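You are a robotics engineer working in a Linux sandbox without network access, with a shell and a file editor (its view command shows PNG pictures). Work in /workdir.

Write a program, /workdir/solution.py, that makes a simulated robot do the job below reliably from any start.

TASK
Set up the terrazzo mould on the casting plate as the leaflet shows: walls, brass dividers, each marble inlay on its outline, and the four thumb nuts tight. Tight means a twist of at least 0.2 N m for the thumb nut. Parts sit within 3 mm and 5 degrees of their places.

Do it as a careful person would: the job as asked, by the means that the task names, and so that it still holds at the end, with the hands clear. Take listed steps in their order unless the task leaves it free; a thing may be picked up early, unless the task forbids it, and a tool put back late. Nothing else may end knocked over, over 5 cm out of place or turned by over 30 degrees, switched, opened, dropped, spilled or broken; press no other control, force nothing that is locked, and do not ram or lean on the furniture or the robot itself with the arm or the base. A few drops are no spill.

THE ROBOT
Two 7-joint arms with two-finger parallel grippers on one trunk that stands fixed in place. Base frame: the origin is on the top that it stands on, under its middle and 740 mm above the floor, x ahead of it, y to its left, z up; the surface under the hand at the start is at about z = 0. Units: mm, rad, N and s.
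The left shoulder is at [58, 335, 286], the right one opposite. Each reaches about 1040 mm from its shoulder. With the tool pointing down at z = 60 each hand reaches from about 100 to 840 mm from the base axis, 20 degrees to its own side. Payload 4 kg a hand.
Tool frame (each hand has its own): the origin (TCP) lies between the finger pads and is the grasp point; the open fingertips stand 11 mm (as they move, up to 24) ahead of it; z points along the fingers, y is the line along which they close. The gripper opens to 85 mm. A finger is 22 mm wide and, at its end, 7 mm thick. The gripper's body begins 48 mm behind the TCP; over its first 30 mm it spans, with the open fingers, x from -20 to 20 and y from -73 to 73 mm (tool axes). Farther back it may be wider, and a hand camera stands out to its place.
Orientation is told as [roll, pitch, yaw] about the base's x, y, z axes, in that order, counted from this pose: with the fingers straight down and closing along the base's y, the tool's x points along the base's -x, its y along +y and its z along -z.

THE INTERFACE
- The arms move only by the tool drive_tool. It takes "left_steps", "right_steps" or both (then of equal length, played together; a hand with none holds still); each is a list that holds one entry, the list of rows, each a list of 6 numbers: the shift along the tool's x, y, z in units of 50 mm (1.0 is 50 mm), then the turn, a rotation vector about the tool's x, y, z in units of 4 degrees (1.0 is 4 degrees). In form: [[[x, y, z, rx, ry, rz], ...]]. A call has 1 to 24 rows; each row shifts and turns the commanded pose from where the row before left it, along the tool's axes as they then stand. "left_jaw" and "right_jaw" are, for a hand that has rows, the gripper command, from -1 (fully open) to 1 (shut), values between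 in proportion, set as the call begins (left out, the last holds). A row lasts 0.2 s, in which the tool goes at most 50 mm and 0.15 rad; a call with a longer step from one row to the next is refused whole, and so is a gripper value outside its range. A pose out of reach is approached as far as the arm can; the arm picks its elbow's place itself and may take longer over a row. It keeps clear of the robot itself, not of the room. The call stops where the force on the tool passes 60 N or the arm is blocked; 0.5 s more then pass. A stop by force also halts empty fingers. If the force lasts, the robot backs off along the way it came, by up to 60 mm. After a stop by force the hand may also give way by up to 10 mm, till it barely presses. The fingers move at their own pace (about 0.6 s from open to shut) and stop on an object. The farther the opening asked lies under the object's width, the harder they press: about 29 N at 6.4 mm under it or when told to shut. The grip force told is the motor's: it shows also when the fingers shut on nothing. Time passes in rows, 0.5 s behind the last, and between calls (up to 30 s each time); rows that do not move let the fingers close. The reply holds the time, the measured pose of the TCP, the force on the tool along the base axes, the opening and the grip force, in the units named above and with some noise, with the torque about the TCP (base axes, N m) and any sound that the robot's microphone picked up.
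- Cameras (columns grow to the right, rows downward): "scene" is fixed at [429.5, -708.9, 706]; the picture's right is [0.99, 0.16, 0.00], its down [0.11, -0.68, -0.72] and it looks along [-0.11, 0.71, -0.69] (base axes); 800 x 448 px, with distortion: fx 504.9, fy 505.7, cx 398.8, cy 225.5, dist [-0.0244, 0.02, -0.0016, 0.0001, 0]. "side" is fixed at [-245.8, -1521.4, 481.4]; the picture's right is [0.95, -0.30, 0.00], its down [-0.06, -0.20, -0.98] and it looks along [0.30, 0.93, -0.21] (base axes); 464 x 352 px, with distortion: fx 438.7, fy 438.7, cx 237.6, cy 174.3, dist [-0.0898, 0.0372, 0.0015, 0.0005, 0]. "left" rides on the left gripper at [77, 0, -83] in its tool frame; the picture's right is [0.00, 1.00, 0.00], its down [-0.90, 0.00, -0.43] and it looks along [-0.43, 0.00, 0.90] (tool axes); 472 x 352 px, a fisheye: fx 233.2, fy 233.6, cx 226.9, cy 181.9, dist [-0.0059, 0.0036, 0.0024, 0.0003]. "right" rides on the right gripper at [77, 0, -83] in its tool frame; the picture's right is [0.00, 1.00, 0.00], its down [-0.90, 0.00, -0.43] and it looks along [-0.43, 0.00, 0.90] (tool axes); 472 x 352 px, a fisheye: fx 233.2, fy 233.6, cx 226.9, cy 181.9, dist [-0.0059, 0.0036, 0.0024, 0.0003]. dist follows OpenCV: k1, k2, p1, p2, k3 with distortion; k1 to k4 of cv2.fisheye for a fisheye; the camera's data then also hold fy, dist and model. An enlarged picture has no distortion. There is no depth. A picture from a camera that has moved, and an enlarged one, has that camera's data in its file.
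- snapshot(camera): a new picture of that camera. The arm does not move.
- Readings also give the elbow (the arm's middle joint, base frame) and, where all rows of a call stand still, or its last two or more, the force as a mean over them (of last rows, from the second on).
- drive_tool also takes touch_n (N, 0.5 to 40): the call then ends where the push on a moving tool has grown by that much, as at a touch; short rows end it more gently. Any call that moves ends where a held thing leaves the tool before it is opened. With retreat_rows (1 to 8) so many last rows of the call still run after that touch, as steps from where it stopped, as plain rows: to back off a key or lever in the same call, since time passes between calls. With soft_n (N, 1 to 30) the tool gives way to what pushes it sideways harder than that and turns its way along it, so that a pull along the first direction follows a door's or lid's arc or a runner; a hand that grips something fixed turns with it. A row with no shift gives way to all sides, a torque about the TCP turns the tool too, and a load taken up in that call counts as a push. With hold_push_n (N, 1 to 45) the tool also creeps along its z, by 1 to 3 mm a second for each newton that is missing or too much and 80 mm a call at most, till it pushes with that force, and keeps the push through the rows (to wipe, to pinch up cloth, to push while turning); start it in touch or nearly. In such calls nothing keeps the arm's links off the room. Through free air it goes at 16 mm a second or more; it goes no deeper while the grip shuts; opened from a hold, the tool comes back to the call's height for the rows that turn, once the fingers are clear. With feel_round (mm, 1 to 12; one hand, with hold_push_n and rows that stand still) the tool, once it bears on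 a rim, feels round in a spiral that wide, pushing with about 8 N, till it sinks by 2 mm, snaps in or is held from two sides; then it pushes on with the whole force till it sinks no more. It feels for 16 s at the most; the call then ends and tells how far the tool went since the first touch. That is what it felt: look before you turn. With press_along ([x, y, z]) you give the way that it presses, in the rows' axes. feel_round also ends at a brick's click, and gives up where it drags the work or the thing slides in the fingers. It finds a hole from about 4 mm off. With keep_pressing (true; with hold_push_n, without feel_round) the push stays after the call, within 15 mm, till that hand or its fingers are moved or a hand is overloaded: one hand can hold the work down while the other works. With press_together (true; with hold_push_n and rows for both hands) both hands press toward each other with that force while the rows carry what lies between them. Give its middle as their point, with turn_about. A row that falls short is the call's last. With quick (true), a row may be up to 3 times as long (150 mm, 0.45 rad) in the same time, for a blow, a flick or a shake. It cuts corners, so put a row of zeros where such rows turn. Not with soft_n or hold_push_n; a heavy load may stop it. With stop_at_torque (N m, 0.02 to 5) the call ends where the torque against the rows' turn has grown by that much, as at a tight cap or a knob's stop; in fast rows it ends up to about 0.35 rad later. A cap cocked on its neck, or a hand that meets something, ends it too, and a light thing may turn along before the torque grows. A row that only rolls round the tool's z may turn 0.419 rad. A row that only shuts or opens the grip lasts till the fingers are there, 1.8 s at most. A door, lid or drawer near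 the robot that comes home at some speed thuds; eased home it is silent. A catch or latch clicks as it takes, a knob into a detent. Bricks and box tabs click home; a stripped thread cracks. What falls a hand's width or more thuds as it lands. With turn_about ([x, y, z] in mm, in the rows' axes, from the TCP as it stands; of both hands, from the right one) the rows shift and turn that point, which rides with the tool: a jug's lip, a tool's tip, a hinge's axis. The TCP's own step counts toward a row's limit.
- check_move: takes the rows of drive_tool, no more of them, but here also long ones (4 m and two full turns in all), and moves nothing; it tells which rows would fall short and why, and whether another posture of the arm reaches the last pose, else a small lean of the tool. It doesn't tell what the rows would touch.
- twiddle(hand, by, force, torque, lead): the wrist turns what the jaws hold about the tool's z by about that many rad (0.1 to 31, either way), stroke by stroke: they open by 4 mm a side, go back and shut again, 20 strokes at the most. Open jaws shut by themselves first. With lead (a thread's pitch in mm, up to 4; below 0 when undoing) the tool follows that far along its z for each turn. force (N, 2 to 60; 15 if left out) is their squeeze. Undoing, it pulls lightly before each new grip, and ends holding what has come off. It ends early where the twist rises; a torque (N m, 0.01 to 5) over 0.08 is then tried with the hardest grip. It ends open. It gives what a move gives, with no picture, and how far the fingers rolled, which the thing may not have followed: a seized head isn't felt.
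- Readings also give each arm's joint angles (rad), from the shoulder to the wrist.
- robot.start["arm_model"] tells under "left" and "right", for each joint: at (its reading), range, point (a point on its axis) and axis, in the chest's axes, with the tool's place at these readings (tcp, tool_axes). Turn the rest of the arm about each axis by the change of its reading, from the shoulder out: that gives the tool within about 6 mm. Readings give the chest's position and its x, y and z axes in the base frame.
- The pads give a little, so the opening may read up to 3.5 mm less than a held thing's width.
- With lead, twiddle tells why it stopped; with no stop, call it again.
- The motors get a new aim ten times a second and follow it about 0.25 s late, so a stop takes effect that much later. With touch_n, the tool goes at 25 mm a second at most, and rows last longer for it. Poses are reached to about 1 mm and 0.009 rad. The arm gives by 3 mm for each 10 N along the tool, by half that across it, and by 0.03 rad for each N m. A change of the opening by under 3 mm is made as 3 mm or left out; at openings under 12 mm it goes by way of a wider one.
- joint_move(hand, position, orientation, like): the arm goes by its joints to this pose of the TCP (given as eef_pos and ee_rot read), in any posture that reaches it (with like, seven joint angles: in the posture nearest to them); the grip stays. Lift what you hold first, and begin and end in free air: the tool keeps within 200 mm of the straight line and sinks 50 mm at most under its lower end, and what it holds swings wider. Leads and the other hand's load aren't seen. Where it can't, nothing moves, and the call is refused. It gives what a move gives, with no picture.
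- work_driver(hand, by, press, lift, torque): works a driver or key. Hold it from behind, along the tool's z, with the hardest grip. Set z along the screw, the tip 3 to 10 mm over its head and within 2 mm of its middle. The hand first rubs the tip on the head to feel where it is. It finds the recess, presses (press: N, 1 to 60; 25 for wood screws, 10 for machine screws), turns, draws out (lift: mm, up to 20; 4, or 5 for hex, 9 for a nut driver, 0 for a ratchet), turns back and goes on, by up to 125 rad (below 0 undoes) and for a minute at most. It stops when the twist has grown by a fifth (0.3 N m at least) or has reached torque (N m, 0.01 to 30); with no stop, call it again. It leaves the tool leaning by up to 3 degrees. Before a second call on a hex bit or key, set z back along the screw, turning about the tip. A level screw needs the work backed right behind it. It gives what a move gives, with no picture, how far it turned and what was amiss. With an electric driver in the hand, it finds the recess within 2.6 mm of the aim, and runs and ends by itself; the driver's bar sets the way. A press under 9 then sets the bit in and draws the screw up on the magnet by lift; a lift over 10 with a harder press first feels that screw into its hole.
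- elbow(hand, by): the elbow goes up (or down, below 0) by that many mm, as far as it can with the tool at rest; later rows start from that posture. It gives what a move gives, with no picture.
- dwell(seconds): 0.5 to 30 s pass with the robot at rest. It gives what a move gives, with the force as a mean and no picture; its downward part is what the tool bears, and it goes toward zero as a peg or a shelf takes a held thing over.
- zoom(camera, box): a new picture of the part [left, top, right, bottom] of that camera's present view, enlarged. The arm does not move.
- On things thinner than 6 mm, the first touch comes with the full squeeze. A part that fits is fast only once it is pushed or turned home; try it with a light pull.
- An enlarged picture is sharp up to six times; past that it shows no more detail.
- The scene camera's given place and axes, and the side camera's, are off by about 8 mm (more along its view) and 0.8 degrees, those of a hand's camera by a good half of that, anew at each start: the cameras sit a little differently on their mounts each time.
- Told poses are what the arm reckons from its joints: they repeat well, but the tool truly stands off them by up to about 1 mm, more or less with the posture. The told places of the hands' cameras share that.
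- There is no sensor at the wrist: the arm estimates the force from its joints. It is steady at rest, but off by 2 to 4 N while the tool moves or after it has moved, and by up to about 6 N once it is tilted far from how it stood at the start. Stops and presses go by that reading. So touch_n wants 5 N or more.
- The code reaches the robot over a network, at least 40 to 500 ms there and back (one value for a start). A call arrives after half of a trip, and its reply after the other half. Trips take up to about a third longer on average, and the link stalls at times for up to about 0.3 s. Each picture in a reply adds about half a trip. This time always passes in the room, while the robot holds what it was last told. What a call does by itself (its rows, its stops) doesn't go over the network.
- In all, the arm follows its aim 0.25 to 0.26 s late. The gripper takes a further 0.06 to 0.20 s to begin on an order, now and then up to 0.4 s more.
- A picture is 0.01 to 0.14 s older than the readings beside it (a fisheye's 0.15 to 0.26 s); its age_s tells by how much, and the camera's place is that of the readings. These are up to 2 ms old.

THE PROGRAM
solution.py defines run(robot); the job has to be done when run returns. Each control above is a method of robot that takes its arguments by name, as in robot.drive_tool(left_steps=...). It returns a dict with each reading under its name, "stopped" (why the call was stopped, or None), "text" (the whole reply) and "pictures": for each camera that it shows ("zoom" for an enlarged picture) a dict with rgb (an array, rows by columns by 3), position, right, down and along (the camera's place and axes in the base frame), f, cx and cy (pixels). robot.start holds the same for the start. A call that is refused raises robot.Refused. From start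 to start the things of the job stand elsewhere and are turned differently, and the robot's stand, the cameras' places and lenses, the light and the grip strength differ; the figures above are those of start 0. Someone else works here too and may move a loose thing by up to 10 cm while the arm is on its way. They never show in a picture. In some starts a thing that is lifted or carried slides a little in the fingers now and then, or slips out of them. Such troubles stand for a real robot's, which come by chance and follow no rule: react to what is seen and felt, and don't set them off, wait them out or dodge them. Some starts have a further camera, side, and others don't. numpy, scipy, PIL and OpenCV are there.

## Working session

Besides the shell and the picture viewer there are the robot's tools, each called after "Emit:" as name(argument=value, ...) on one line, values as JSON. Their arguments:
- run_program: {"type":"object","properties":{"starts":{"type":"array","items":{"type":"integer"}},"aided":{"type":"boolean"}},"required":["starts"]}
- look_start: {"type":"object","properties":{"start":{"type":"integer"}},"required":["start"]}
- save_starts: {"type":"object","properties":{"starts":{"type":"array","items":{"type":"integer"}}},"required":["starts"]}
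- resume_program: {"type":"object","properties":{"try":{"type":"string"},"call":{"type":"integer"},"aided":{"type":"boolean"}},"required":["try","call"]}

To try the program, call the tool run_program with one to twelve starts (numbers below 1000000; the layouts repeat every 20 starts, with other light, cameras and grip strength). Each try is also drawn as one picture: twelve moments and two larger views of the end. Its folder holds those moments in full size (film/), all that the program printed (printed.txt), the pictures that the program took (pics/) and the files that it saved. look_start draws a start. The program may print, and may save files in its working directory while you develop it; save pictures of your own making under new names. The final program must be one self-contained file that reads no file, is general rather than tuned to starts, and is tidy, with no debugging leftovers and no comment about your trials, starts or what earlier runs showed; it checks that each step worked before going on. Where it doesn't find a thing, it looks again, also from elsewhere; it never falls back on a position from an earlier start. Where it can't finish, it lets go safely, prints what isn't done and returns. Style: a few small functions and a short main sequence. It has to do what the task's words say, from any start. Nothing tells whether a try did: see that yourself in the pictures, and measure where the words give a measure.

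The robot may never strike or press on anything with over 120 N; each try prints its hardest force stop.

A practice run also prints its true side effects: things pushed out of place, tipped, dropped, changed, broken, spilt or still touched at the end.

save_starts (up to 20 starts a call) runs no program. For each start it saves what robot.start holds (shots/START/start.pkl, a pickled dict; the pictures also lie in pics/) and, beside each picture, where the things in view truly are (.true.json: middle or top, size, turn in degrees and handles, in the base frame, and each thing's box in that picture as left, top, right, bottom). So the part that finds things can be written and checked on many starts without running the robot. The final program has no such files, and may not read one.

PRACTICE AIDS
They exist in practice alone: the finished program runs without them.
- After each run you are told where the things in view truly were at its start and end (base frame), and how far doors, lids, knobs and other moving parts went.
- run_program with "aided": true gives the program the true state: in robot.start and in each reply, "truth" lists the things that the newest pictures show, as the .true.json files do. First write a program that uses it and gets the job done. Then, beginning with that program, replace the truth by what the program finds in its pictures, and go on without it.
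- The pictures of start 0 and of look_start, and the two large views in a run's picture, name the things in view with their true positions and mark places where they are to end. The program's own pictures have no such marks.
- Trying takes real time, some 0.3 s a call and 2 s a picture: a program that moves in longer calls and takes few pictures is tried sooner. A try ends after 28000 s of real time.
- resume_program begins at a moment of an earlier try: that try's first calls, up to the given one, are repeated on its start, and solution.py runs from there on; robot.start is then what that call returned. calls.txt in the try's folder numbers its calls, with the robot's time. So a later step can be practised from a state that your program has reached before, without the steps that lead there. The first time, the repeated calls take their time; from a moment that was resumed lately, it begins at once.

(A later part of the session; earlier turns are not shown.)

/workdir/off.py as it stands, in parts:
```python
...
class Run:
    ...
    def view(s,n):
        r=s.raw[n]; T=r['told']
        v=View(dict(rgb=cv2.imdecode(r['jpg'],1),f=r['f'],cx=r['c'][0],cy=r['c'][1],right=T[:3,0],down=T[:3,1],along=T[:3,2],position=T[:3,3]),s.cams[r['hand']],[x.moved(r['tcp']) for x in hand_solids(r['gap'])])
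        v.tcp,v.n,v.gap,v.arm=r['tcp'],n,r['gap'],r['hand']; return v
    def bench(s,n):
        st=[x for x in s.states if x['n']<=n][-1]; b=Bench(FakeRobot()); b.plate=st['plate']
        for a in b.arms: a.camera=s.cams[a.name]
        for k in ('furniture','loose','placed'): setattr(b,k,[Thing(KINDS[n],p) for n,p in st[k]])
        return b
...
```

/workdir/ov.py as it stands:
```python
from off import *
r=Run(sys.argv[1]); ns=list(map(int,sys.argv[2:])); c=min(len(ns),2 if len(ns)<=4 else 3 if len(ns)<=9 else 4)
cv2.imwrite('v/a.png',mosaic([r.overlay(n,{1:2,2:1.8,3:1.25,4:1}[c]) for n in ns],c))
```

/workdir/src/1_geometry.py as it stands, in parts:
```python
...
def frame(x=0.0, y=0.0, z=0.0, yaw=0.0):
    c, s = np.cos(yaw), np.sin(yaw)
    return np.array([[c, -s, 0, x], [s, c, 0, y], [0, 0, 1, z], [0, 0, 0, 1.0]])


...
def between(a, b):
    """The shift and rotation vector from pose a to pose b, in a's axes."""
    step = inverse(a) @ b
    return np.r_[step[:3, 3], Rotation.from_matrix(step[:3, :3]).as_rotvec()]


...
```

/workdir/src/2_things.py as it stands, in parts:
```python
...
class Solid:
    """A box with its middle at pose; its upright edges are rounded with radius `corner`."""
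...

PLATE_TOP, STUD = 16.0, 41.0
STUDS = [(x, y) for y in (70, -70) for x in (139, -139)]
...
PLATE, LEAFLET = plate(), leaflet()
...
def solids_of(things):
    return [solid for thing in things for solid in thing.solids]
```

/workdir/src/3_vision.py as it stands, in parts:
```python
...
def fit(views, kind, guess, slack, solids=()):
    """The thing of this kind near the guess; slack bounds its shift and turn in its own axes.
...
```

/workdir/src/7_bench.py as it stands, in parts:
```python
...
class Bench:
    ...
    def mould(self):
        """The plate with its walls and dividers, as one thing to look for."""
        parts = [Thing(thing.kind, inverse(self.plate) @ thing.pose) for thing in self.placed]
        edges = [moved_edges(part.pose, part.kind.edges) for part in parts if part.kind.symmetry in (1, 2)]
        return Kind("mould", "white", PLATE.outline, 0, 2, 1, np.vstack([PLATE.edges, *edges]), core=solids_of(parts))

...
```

View /workdir/v/a.png

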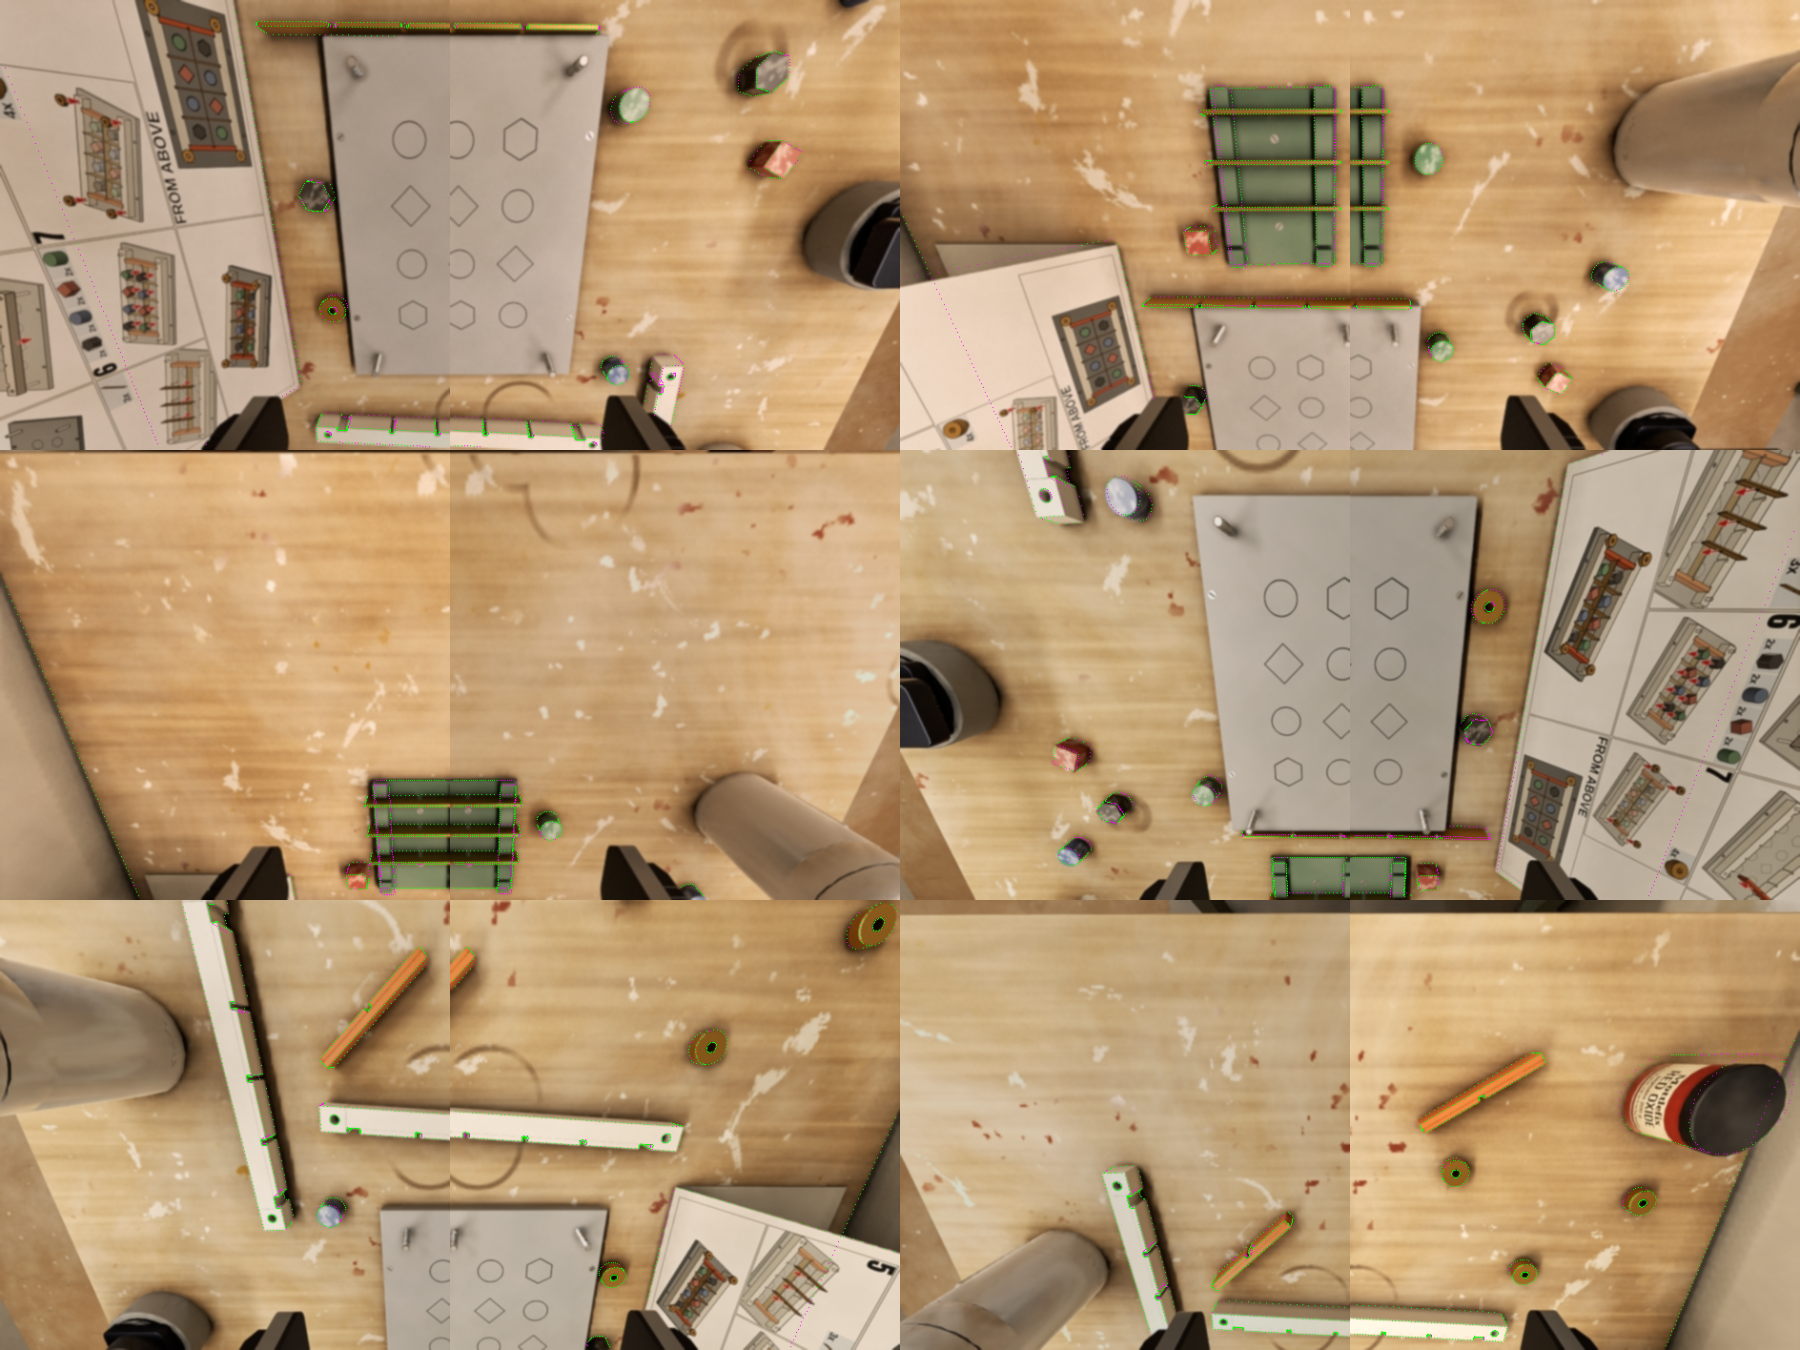

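```bash
cd /workdir && python ov.py 011_0 81 128 178 204 225 246 266 210 271
```

```text
(no output)
```

View /workdir/v/a.png

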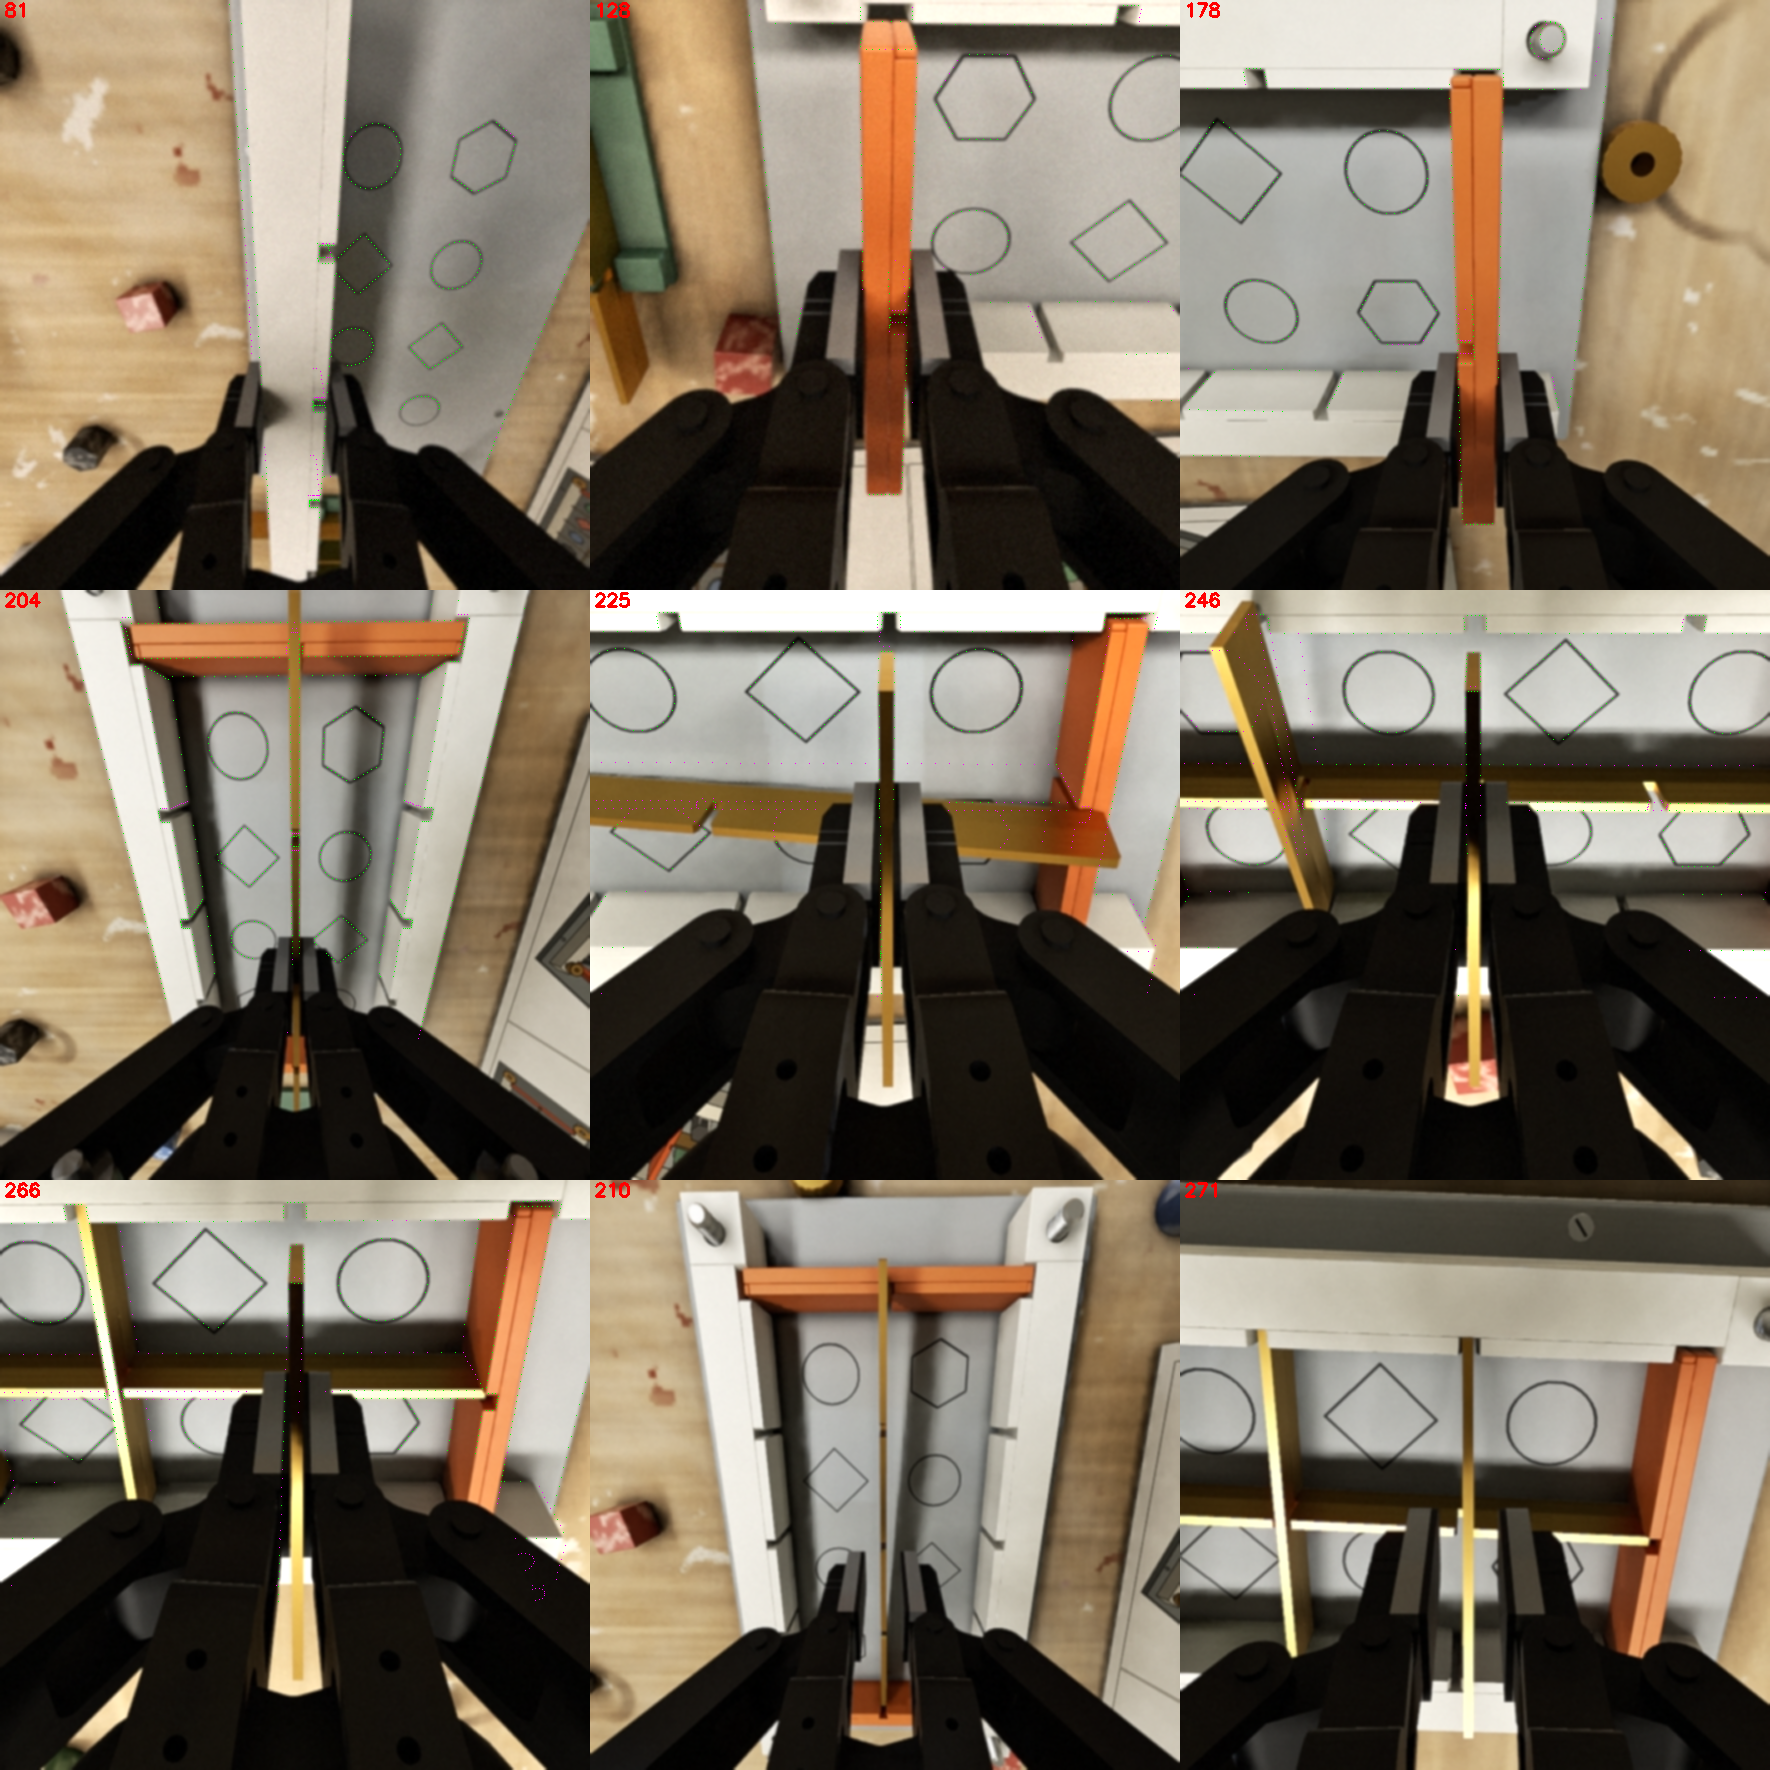

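```bash
cd /workdir && sed -i 's/PLATE_TOP, STUD = 16.0, 41.0/PLATE_TOP, STUD = 15.0, 41.0/' src/2_things.py && cat > t7.py <<'E'
from off import *
for tag in ('011_0','011_2'):
    r=Run(tag); P=r.states[-1]['plate']; ns=sorted(r.raw)[12:24]
    for h in ('right','left'):
        print(tag,h,between(frame(),r.cams[h].offset)*[1,1,1,1e3,1e3,1e3])
        for n in ns:
            v=r.view(n)
            if v.arm!=h: continue
            t=fit([v],PLATE,P,[4,4,4,.03,.03,.03]); t=fit([v],PLATE,t.pose,[2,2,2,.03,.03,.03])
            d=between(P,t.pose); w=P[:3,:3]@d[3:]
            print('  ',n,'%.2f'%t.score,'plate',(P[:3,:3]@d[:3]).round(1),(w*1e3).round(1),'tool',(v.tcp[:3,:3].T@P[:3,:3]@d[:3]).round(1),(v.tcp[:3,:3].T@w*1e3).round(1))
    for f in r.fits:
        if f['kind']=='mould':
            v=r.view(f['views'][0]); b=r.bench(v.n); so=[Solid(*x) for x in f['solids']]
            for k,s in ((PLATE,so+solids_of(b.placed)),(b.mould(),so)):
                t=fit([v],k,f['pose'],[2,2,2,.03,.03,.03],s); d=between(P,t.pose); w=P[:3,:3]@d[3:]
                print('  ',v.n,v.arm[0],k.name,'%.2f'%t.score,(v.tcp[:3,:3].T@P[:3,:3]@d[:3]).round(1),(v.tcp[:3,:3].T@w*1e3).round(1),end='')
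            print()
E
python t7.py
```

```text
011_0 right [  3.005  -0.664  -7.758  -0.002 -14.456  -5.579]
   27 0.88 plate [ 1.   0.1 -0.7] [-7.3 -5.5  3.1] tool [-1.   0.2  0.7] [ 7.  -5.8 -3.1]
   30 0.86 plate [0.2 0.  0.1] [ 3.1 11.5  2.9] tool [-0.1  0.1 -0.1] [ 6.6  9.9 -3. ]
   33 0.80 plate [1.  0.1 1.5] [17.9  7.   3.3] tool [ 0.1  1.  -1.5] [ 6.5 18.1 -3.3]
   36 0.84 plate [ 0.5  0.1 -1. ] [ 9.2 13.9  3. ] tool [ 0.5 -0.1  1. ] [  9.2 -13.9  -3.1]
   39 0.83 plate [ 0.4  0.1 -0.3] [ 2.3 -8.3  2.9] tool [ 0.3 -0.3  0.3] [ 7.2  4.9 -2.9]
   42 0.84 plate [0.5 0.2 1.3] [-15.  -10.2   2.5] tool [-0.1 -0.5 -1.3] [ 9.2 15.7 -2.5]
011_0 left [-1.824 -5.063  2.403  7.635  6.207  3.167]
   48 0.79 plate [-0.6 -0.1  1.3] [15.7 -8.2 -2.1] tool [-0.2 -0.5 -1.3] [-7.1 16.2  2. ]
   51 0.81 plate [-0.5 -0.2 -0.2] [ 2.2 -0.8 -3.6] tool [-0.5 -0.1  0.2] [1.2 2.  3.6]
   54 0.84 plate [-0.9 -0.  -1. ] [-0.5 16.9 -4.1] tool [-1.  0.  1.] [ -0.4 -16.9   4.1]
   57 0.78 plate [-0.7 -0.1  1.3] [-14.7  -0.4  -3.7] tool [ 0.1  0.7 -1.3] [ 0.7 14.7  3.7]
   60 0.83 plate [-0.8 -0.3  0.1] [ 0.9  4.6 -2.7] tool [ 0.7  0.4 -0.1] [-4.   2.5  2.7]
   63 0.84 plate [-0.4 -0.2 -0.8] [  4.2 -10.8  -3.5] tool [ 0.4 -0.2  0.8] [ -3.7 -10.9   3.5]
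   81 l plate 0.82 [-0.2 -1.6 -0. ] [ 0.5 10.9 -2.6]   81 l mould 0.82 [-0.2 -1.6 -0. ] [ 0.5 10.9 -2.6]
   103 l plate 0.90 [-0.2 -0.3 -0.7] [16.4 10.9 -0.2]   103 l mould 0.86 [-0.3 -0.2 -0.4] [ 5.9  8.7 -1.2]
   128 l plate 0.95 [ 0.6 -1.1 -0. ] [16.   8.1  5.7]   128 l mould 0.88 [ 0.7 -1.1  0. ] [13.6 -0.5  4. ]
   178 r plate 0.92 [-1.6  1.7 -0.2] [-15.6  16.2  -3.3]   178 r mould 0.85 [-1.4  1.6 -0. ] [-15.1   5.4  -1.1]
   204 r plate 0.95 [-1.   1.8  1.3] [-7.1  7.7 -3.7]   204 r mould 0.91 [-0.7  1.9  1. ] [ 7.4  5.1 -2.3]
   225 r plate 0.81 [-2.   1.   0.8] [-1.3 -2.3 -6.1]   225 r mould 0.58 [-1.7  1.   0.4] [ 1.1 -5.1 -3.4]
   246 r plate 0.87 [0.1 0.8 1.6] [ 8.9  1.9 -3. ]   246 r mould 0.59 [0.  0.9 2. ] [  6.1 -12.1  -0.3]
   266 r plate 0.91 [-0.1  1.2  1. ] [ 2.1 -0.6 -5.3]   266 r mould 0.72 [0.4 1.3 0.7] [ 6.4 -5.5 -3.3]
011_2 right [-1.048  4.136 -1.158 -2.594  1.731  1.236]
   26 0.86 plate [-0.7 -0.8 -0.3] [ 3.7 -2.2  6.2] tool [ 0.3 -1.   0.3] [-4.2 -0.3 -6.2]
   29 0.93 plate [-0.8 -0.7  0. ] [6.8 6.3 5.7] tool [-0.5 -1.  -0. ] [ 3.9  8.5 -5.7]
   32 0.82 plate [-0.6 -0.7  0.6] [ 8.9 -2.7  6.5] tool [-0.9 -0.3 -0.6] [ 0.8  9.2 -6.5]
   35 0.84 plate [-1.  -0.5  0. ] [-1.   2.9  5.7] tool [-0.7  0.9 -0. ] [-2.2 -2.3 -5.7]
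   38 0.92 plate [-0.8 -0.6  0. ] [-4.5 -5.3  5.6] tool [ 0.2  1.  -0. ] [ 2.8  6.4 -5.6]
   41 0.86 plate [-0.9 -0.7  0.9] [-7.2  0.9  7. ] tool [ 1.   0.7 -0.9] [ 1.5  7.1 -7. ]
011_2 left [ 0.631 -3.078  2.93   2.722 -2.755 -1.041]
   46 0.90 plate [0.9 0.7 1. ] [10.7 -7.7 -5.7] tool [ 0.9  0.7 -1. ] [-4.3 12.5  5.8]
   49 0.84 plate [ 0.8  0.5 -0.2] [ 1.2 -2.2 -6.5] tool [ 1.  -0.1  0.2] [0.  2.5 6.5]
   52 0.80 plate [1.2 0.6 2. ] [-10.6  -3.5  -2.7] tool [ 1.  -0.9 -2. ] [-9.6  5.8  2.7]
   55 0.90 plate [0.8 0.6 1.4] [-9.3  6.  -5.4] tool [-0.8 -0.6 -1.4] [-3.6 10.5  5.5]
   58 0.83 plate [ 0.9  0.5 -0.3] [-1.1  5.8 -6. ] tool [-1.  -0.1  0.3] [-2.4  5.3  6. ]
   61 0.91 plate [ 0.9  0.7 -0.5] [ 0.7 -5.  -6. ] tool [-0.7  0.9  0.5] [-1.5 -4.9  5.9]
   79 l plate 0.91 [-0.4 -1.2  0.8] [3.5 3.1 7.3]   79 l mould 0.91 [-0.4 -1.2  0.8] [3.5 3.1 7.3]
   108 r plate 0.94 [-1.   0.3 -0.1] [-22.8  14.   -4.5]   108 r mould 0.85 [-1.1  0.4  0.4] [-16.6   6.3  -6.2]
   131 r plate 0.95 [-1.4  1.9  0.4] [-16.    9.5  -7.8]   131 r mould 0.90 [-1.4  1.8  1. ] [-21.   -0.8  -8.6]
   153 l plate 0.94 [0.3 1.1 0.8] [-21.9  12.1   4. ]   153 l mould 0.91 [0.4 1.1 0.4] [-13.7  15.5   7.1]
   174 r plate 0.95 [0.5 1.1 1.6] [ 1.7  2.7 -5.9]   174 r mould 0.90 [0.9 0.8 1.4] [-0.5  0.5 -7.5]
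   199 r plate 0.96 [-0.9  1.1  1.4] [ 7.3 -1.7 -4.7]   199 r mould 0.66 [-1.   1.3  1.4] [  8.2 -18.9  -7.3]
   219 r plate 0.94 [-1.4  1.2  1.5] [ 2.6  0.3 -6.1]   219 r mould 0.75 [-1.3  1.1  1.1] [  7.8 -15.8  -6.4]
   243 r plate 0.96 [-1.6  1.3  1.1] [-5.  -4.1 -8.6]   243 r mould 0.82 [-1.2  1.4  0.9] [-1.6 -9.  -9.6]
```

```bash
cd /workdir && ls && wc -l src/*.py *.py && cat mk.sh && cat src/1_geometry.py src/2_things.py
```

```text
ba.py
base.py
cal.pkl
collect_tail.py
dev_tail.py
mk.sh
off.py
ov.py
pics
runs
shots
solution.py
src
start0
t1.py
t2.py
t3.py
t4.py
t5.py
t6.py
t7.py
u.py
v
x0.pkl
y0.pkl
    68 src/1_geometry.py
   259 src/2_things.py
   149 src/3_vision.py
   151 src/4_finding.py
   171 src/5_arm.py
   114 src/6_planning.py
   118 src/7_bench.py
   126 src/8_job.py
    87 ba.py
    39 base.py
    54 collect_tail.py
    70 dev_tail.py
    70 off.py
     3 ov.py
  1226 solution.py
    10 t1.py
    10 t2.py
    19 t3.py
    17 t4.py
     9 t5.py
    19 t6.py
    18 t7.py
    45 u.py
  2852 total
#!/bin/bash
# mk.sh [final | extra tail files]
cd /workdir
if [ "$1" = final ]; then cat src/*.py > solution.py; else cat src/*.py dev_tail.py "$@" > solution.py; fi
python -c "import ast;ast.parse(open('solution.py').read())"
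"""Sets up the terrazzo mould: walls, dividers, inlays and thumb nuts, in the leaflet's order.

Lengths are in mm. A pose is a 4 x 4 matrix in the base frame. A thing's own frame has its
origin under its middle, x along its length and z up.
"""
import functools
import itertools
from dataclasses import dataclass, field

import cv2
import numpy as np
from scipy import ndimage, optimize
from scipy.spatial.transform import Rotation

PI = np.pi
DOWN = np.diag([1.0, -1.0, -1.0, 1.0])


# ---------------------------------------------------------------- geometry

def frame(x=0.0, y=0.0, z=0.0, yaw=0.0):
    c, s = np.cos(yaw), np.sin(yaw)
    return np.array([[c, -s, 0, x], [s, c, 0, y], [0, 0, 1, z], [0, 0, 0, 1.0]])


def motion(twist):
    """The pose for a shift and a rotation vector."""
    pose = frame(*twist[:3])
    pose[:3, :3] = Rotation.from_rotvec(twist[3:]).as_matrix()
    return pose


def turn(axis, angle):
    return motion(np.eye(6)[3 + axis] * angle)


def between(a, b):
    """The shift and rotation vector from pose a to pose b, in a's axes."""
    step = inverse(a) @ b
    return np.r_[step[:3, 3], Rotation.from_matrix(step[:3, :3]).as_rotvec()]


def inverse(pose):
    return np.linalg.inv(pose)


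def apply(pose, points):
    return np.asarray(points, float) @ pose[:3, :3].T + pose[:3, 3]


def heading(pose):
    return np.arctan2(pose[1, 0], pose[0, 0])


def wrap(angle, period=2 * PI):
    return (angle + period / 2) % period - period / 2


def norm(vectors):
    return np.linalg.norm(vectors, axis=-1)


def unit(vectors):
    return vectors / np.maximum(norm(vectors), 1e-9)[..., None]


def grid(*axes):
    return np.stack(np.meshgrid(*axes, indexing="ij"), -1).reshape(-1, len(axes))


# ---------------------------------------------------------------- solids

@dataclass
class Solid:
    """A box with its middle at pose; its upright edges are rounded with radius `corner`."""
    pose: np.ndarray
    half: np.ndarray
    corner: float = 0.0

    def moved(self, pose):
        return Solid(pose @ self.pose, self.half, self.corner)

    def distance(self, points):
        out = np.abs(apply(inverse(self.pose), points)) - self.half
        flat = out[..., :2] + self.corner
        side = norm(np.maximum(flat, 0)) + np.minimum(flat.max(-1), 0) - self.corner
        both = np.stack([side, out[..., 2]], -1)
        return norm(np.maximum(both, 0)) + np.minimum(both.max(-1), 0)

    def hides(self, points, eye):
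        start = apply(inverse(self.pose), eye)
        ray = apply(inverse(self.pose), points) - start + 1e-9
        a, b = (-self.half - start) / ray, (self.half - start) / ray
        enter, leave = np.minimum(a, b).max(-1), np.maximum(a, b).min(-1)
        return (enter < leave) & (enter > 0) & (enter < 1 - 1.5 / norm(ray))

    def skin(self, spacing):
        """Points all over the surface."""
        points = grid(*[np.linspace(-h, h, int(2 * h / spacing) + 2) for h in self.half])
        points = points[(np.abs(points) > self.half - 1e-6).any(1)]
        core = np.clip(points[:, :2], self.corner - self.half[:2], self.half[:2] - self.corner)
        bulge = points[:, :2] - core
        points[:, :2] = core + unit(bulge) * np.minimum(norm(bulge), self.corner)[:, None]
        return apply(self.pose, points)


def box(xs, ys, zs, corner=0.0):
    ends = np.array([xs, ys, zs], float)
    return Solid(frame(*ends.mean(1)), np.abs(ends[:, 1] - ends[:, 0]) / 2, corner)


def post(radius, bottom, top, x=0.0, y=0.0):
    return box((x - radius, x + radius), (y - radius, y + radius), (bottom, top), radius)


def clearance(points, solids):
    """The least distance from any of the points to any of the solids, up to 40."""
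    points = np.ascontiguousarray(points.reshape(-1, 3).T)
    low, high, least = points.min(1), points.max(1), 40.0
    for solid in solids:
        middle, extent = solid.pose[:3, 3], np.abs(solid.pose[:3, :3]) @ solid.half + max(least, 0)
        if (middle + extent > low).all() and (middle - extent < high).all():
            near = (np.abs(points - middle[:, None]) < extent[:, None]).all(0)
            least = solid.distance(points[:, near].T).min(initial=least)
    return least


def tip_reach(gap):
    """How far the fingertips stand ahead of the TCP at this opening."""
    return 11 + 0.93 * (np.sqrt(57.1 ** 2 - (gap / 2 - 4.9) ** 2) - 43)


def hand_solids(gap):
    """The fingers (first six), the gripper's body and its cameras, in the tool frame."""
    tip, solids = tip_reach(gap), []
    for side in (1, -1):
        for width, inner, outer, zs in ((11, 0, 7, (tip - 41, tip)), (8, 7, 13, (tip - 41, tip - 7)),
                                        (20, 0, 31, (-45, tip - 41))):
            solids.append(box((-width, width), side * (gap / 2 + np.array([inner, outer])), zs))
    return solids + [box((-20, 20), (-73, 73), (-92, -45)), box((-52, 38), (-42, 42), (-120, -80), 25),
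                     box((58, 98), (-18, 18), (-118, -78)), box((35, 78), (-46, 46), (-170, -130)),
                     post(44, -310, -120)]


# ---------------------------------------------------------------- what the things look like

def ngon(sides, radius, x=0.0, y=0.0):
    angles = np.arange(sides) * 2 * PI / sides
    return np.c_[x + radius * np.cos(angles), y + radius * np.sin(angles)]


def oblong(length, width, slots=(), depth=0.0):
    """An outline, anticlockwise, with slots (middle, width) cut into its +y side."""
    x, y = length / 2, width / 2
    corners = [(-x, y), (-x, -y), (x, -y), (x, y)]
    for middle, wide in sorted(slots, reverse=True):
        a, b = middle + wide / 2, middle - wide / 2
        corners += [(a, y), (a, y - depth), (b, y - depth), (b, y)]
    return np.array(corners, float)


def edge(a, b, faces=((0, 0, 1), (0, 0, 1)), style=0, spacing=2.5):
    """Samples along an edge, a row each: point, direction, the two faces' normals and the style.

    Style 0 is a step in colour, 1 a printed line, 2 an edge that shows only in silhouette.
    """
    a, b = np.array(a, float), np.array(b, float)
    count = max(1, int(norm(b - a) / spacing))
    shares = (np.arange(count) + 1.0) / (count + 1)
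    return np.array([np.r_[a + (b - a) * t, unit(b - a), faces[0], faces[1], style] for t in shares])


def moved_edges(pose, edges):
    vectors = [edges[:, k:k + 3] @ pose[:3, :3].T for k in (3, 6, 9)]
    return np.column_stack([apply(pose, edges[:, :3]), *vectors, edges[:, 12]])


def sides_of(outline):
    for a, b in zip(outline, np.roll(outline, -1, 0)):
        yield a, b, np.r_[unit(b - a)[::-1] * [1, -1], 0]


def marks(outline, z, style=0, up=1):
    faces = [(0, 0, up)] * 2
    return np.vstack([edge([*a, z], [*b, z], faces, style) for a, b, _ in sides_of(outline)])


def prism(outline, bottom, top, spacing=2.5):
    sides, rows = list(sides_of(outline)), []
    for (a, b, out), (_, _, before) in zip(sides, sides[-1:] + sides):
        fine = spacing if norm(b - a) > 15 or len(outline) > 28 else 1.2
        rows += [edge([*a, top], [*b, top], [out, (0, 0, 1)], 0, fine),
                 edge([*a, bottom], [*b, bottom], [out, (0, 0, -1)], 0, 2 * fine),
                 edge([*a, bottom], [*a, top], [out, before], 2, 3)]
    return np.vstack(rows)


def notches(places, half_width, ys, z, up=1):
    return np.vstack([edge((x + side * half_width, ys[0], z), (x + side * half_width, ys[1], z), [(0, 0, up)] * 2, 0, 0.7)
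                      for x in places for side in (1, -1)])


@dataclass(eq=False)
class Kind:
    name: str
    colour: str
    outline: np.ndarray          # of the top face
    height: float
    symmetry: int                # turns about z that leave it alike; 0 for a round thing
    count: int
    edges: np.ndarray = None
    solids: list = None
    core: tuple = ()             # solids that hide some of its own edges

    def __post_init__(self):
        self.half = np.r_[self.outline.max(0), self.height / 2]
        self.top = np.c_[grid(np.linspace(-0.8, 0.8, 9), [-0.4, 0, 0.4]) * self.half[:2], np.full(27, self.height)]
        if self.edges is None:
            self.edges = prism(self.outline, 0, self.height)
        if self.solids is None:
            corner = {0: self.half[0], 6: 11}.get(self.symmetry, 0)
            self.solids = [Solid(frame(z=self.height / 2), self.half, corner)]

    @property
    def turns(self):
        """The turns about z that leave it alike."""
        count = self.symmetry or 24
        return [frame(yaw=2 * PI * k / count) for k in range(count)]

    def skin(self):
        return self.solids[0].skin(6)


def side_wall():
    outline = oblong(306, 24, [(x, 6) for x in (-58, 0, 58)] + [(-121, 13.4), (121, 13.4)], 5)
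    holes = [marks(ngon(20, 4.5, x), z, up=up) for x in (-139, 139) for z, up in ((28, 1), (0, -1))]
    lips = [notches((-58, 0, 58), 1.9, (7, 12), 25.5), notches((-121, 121), 5.5, (7, 12), 25.5)]
    return Kind("side wall", "white", outline, 28, 1, 2, np.vstack([prism(outline, 0, 28, 4), *holes, *lips]),
                core=[box((-130, 130), (-10, 6.5), (1, 27.5))])


def end_wall():
    outline = oblong(123, 10, [(0, 6)], 4)
    return Kind("end wall", "orange", outline, 28, 1, 2, np.vstack([prism(outline, 0, 28), notches([0], 1.9, (1, 5), 25.5)]),
                core=[box((-30, 30), (-3, 0.5), (1, 27.5))])


def divider(name, length, count, top_notches=()):
    ends = notches([0], length / 2 - 1, (-1.5, 1.5), 24)
    cuts = [notches(top_notches, half, (-1.5, 1.5), z) for half, z in ((3, 24), (1.9, 21.5)) if top_notches]
    outline = oblong(length, 3)
    return Kind(name, "brass", outline, 24, 2, count, np.vstack([prism(outline, 0, 23.9), ends, *cuts]))


def nut():
    head = ngon(32, 14)
    edges = np.vstack([prism(head, 8, 19.7), marks(ngon(24, 4.3), 20)])
    return Kind("thumb nut", "brass", head, 20, 0, 4, edges)


def plate():
    lines = [marks(shape, 0, style=1) for shape in PLATE_MARKS]
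    tips = [marks(ngon(16, 3.1, x, y), STUD) for x, y in STUDS]
    outline = oblong(326, 196)
    solids = [box((-163, 163), (-98, 98), (-PLATE_TOP, 0))] + [post(4, 0, STUD, x, y) for x, y in STUDS]
    return Kind("plate", "white", outline, 0, 2, 1, np.vstack(lines + tips + [marks(outline - np.sign(outline) / 2, 0)[::2]]), solids)


def leaflet():
    """A sheet on a stand; its frame lies under the middle of the foot edge, with y to the back."""
    lean = frame(z=2) @ turn(0, np.radians(60))
    corners = apply(lean, [(-212, 304, 0), (-212, 0, 0), (212, 0, 0), (212, 304, 0)])
    edges = np.vstack([edge(a, b, [lean[:3, 2]] * 2, spacing=6) for a, b in zip(corners, corners[1:])])
    solids = [box((-214, 214), (0, 306), (-8, 0)).moved(lean), box((-214, 214), (0, 200), (0, 4)),
              box((-214, 214), (40, 152), (0, 65)), box((-214, 214), (90, 152), (0, 150))]
    return Kind("leaflet", "white", oblong(424, 4), 2, 1, 1, edges, solids)


PLATE_TOP, STUD = 15.0, 41.0
STUDS = [(x, y) for y in (70, -70) for x in (139, -139)]
SIDE_WALL, END_WALL, NUT = side_wall(), end_wall(), nut()
LONG_DIVIDER, SHORT_DIVIDER = divider("long divider", 238, 1, (-58, 0, 58)), divider("short divider", 123, 3)
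BLACK = Kind("black hexagon inlay", "black", ngon(6, 15), 24, 6, 2)
BLUE = Kind("blue round inlay", "blue", ngon(32, 13), 24, 0, 2)
RED = Kind("red square inlay", "red", oblong(24, 24), 24, 4, 2)
GREEN = Kind("green round inlay", "green", ngon(32, 13), 24, 0, 2)
DIVIDERS, INLAYS = [LONG_DIVIDER, SHORT_DIVIDER], [BLACK, BLUE, RED, GREEN]

# The leaflet's plan in the plate's frame: x runs to the reader's right, y away from the reader.
HALF_TURNS = (frame(), frame(yaw=PI))
INLAY_PLACES = [(kind, half @ frame(x, 29, 0, PI / 4 * (kind is RED)))
                for kind, x in zip(INLAYS, (-87, -29, 29, 87)) for half in HALF_TURNS]
STEPS = [[(SIDE_WALL, half @ frame(y=-70)) for half in HALF_TURNS],
         [(END_WALL, half @ frame(x=121, yaw=PI / 2)) for half in HALF_TURNS],
         [(LONG_DIVIDER, frame())],
         [(SHORT_DIVIDER, frame(x=x, yaw=PI / 2)) for x in (-58, 0, 58)],
         INLAY_PLACES,
         [(NUT, frame(x, y, 28)) for x, y in STUDS]]
PARTS = [SIDE_WALL, END_WALL, *DIVIDERS, *INLAYS, NUT]

PLATE_MARKS = [{BLACK: ngon(6, 17.05), RED: ngon(4, 18.9)}.get(kind, ngon(32, 14.95)) + pose[:2, 3] for kind, pose in INLAY_PLACES]
PLATE, LEAFLET = plate(), leaflet()
JAR = Kind("jar", "black", ngon(32, 37), 95, 0, 1)
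RACK = Kind("rack", "green", oblong(160, 109), 6, 2, 1,
            np.vstack([marks(oblong(160, 109), 6)] + [marks(oblong(160, 18) + (0, y), 18) for y in (-45, 45)]),
            [box((-80, 80), (-55, 55), (0, 6))] + [box((-80, 80), (y - 9, y + 9), (0, 18)) for y in (-45, 45)])
BACK = Kind("wall of the room", "white", oblong(1200, 2), 0, 1, 1, edge((-650, 0, 0), (600, 0, 0), spacing=6),
            [box((-1500, 1500), (0, 200), (0, 1500))])
TABLE = box((-2000, 2000), (-2000, 2000), (-100, 0))
TRUNK = [post(49, 0, 60), box((-130, 62), (-32, 32), (0, 120)),
         box((-22, 22), (-22, 22), (0, 900)).moved(frame(z=100) @ turn(1, -0.24))]


@dataclass(eq=False)
class Thing:
    kind: Kind
    pose: np.ndarray
    score: float = 1.0

    @property
    def solids(self):
        return [solid.moved(self.pose) for solid in self.kind.solids]


def solids_of(things):
    return [solid for thing in things for solid in thing.solids]
```

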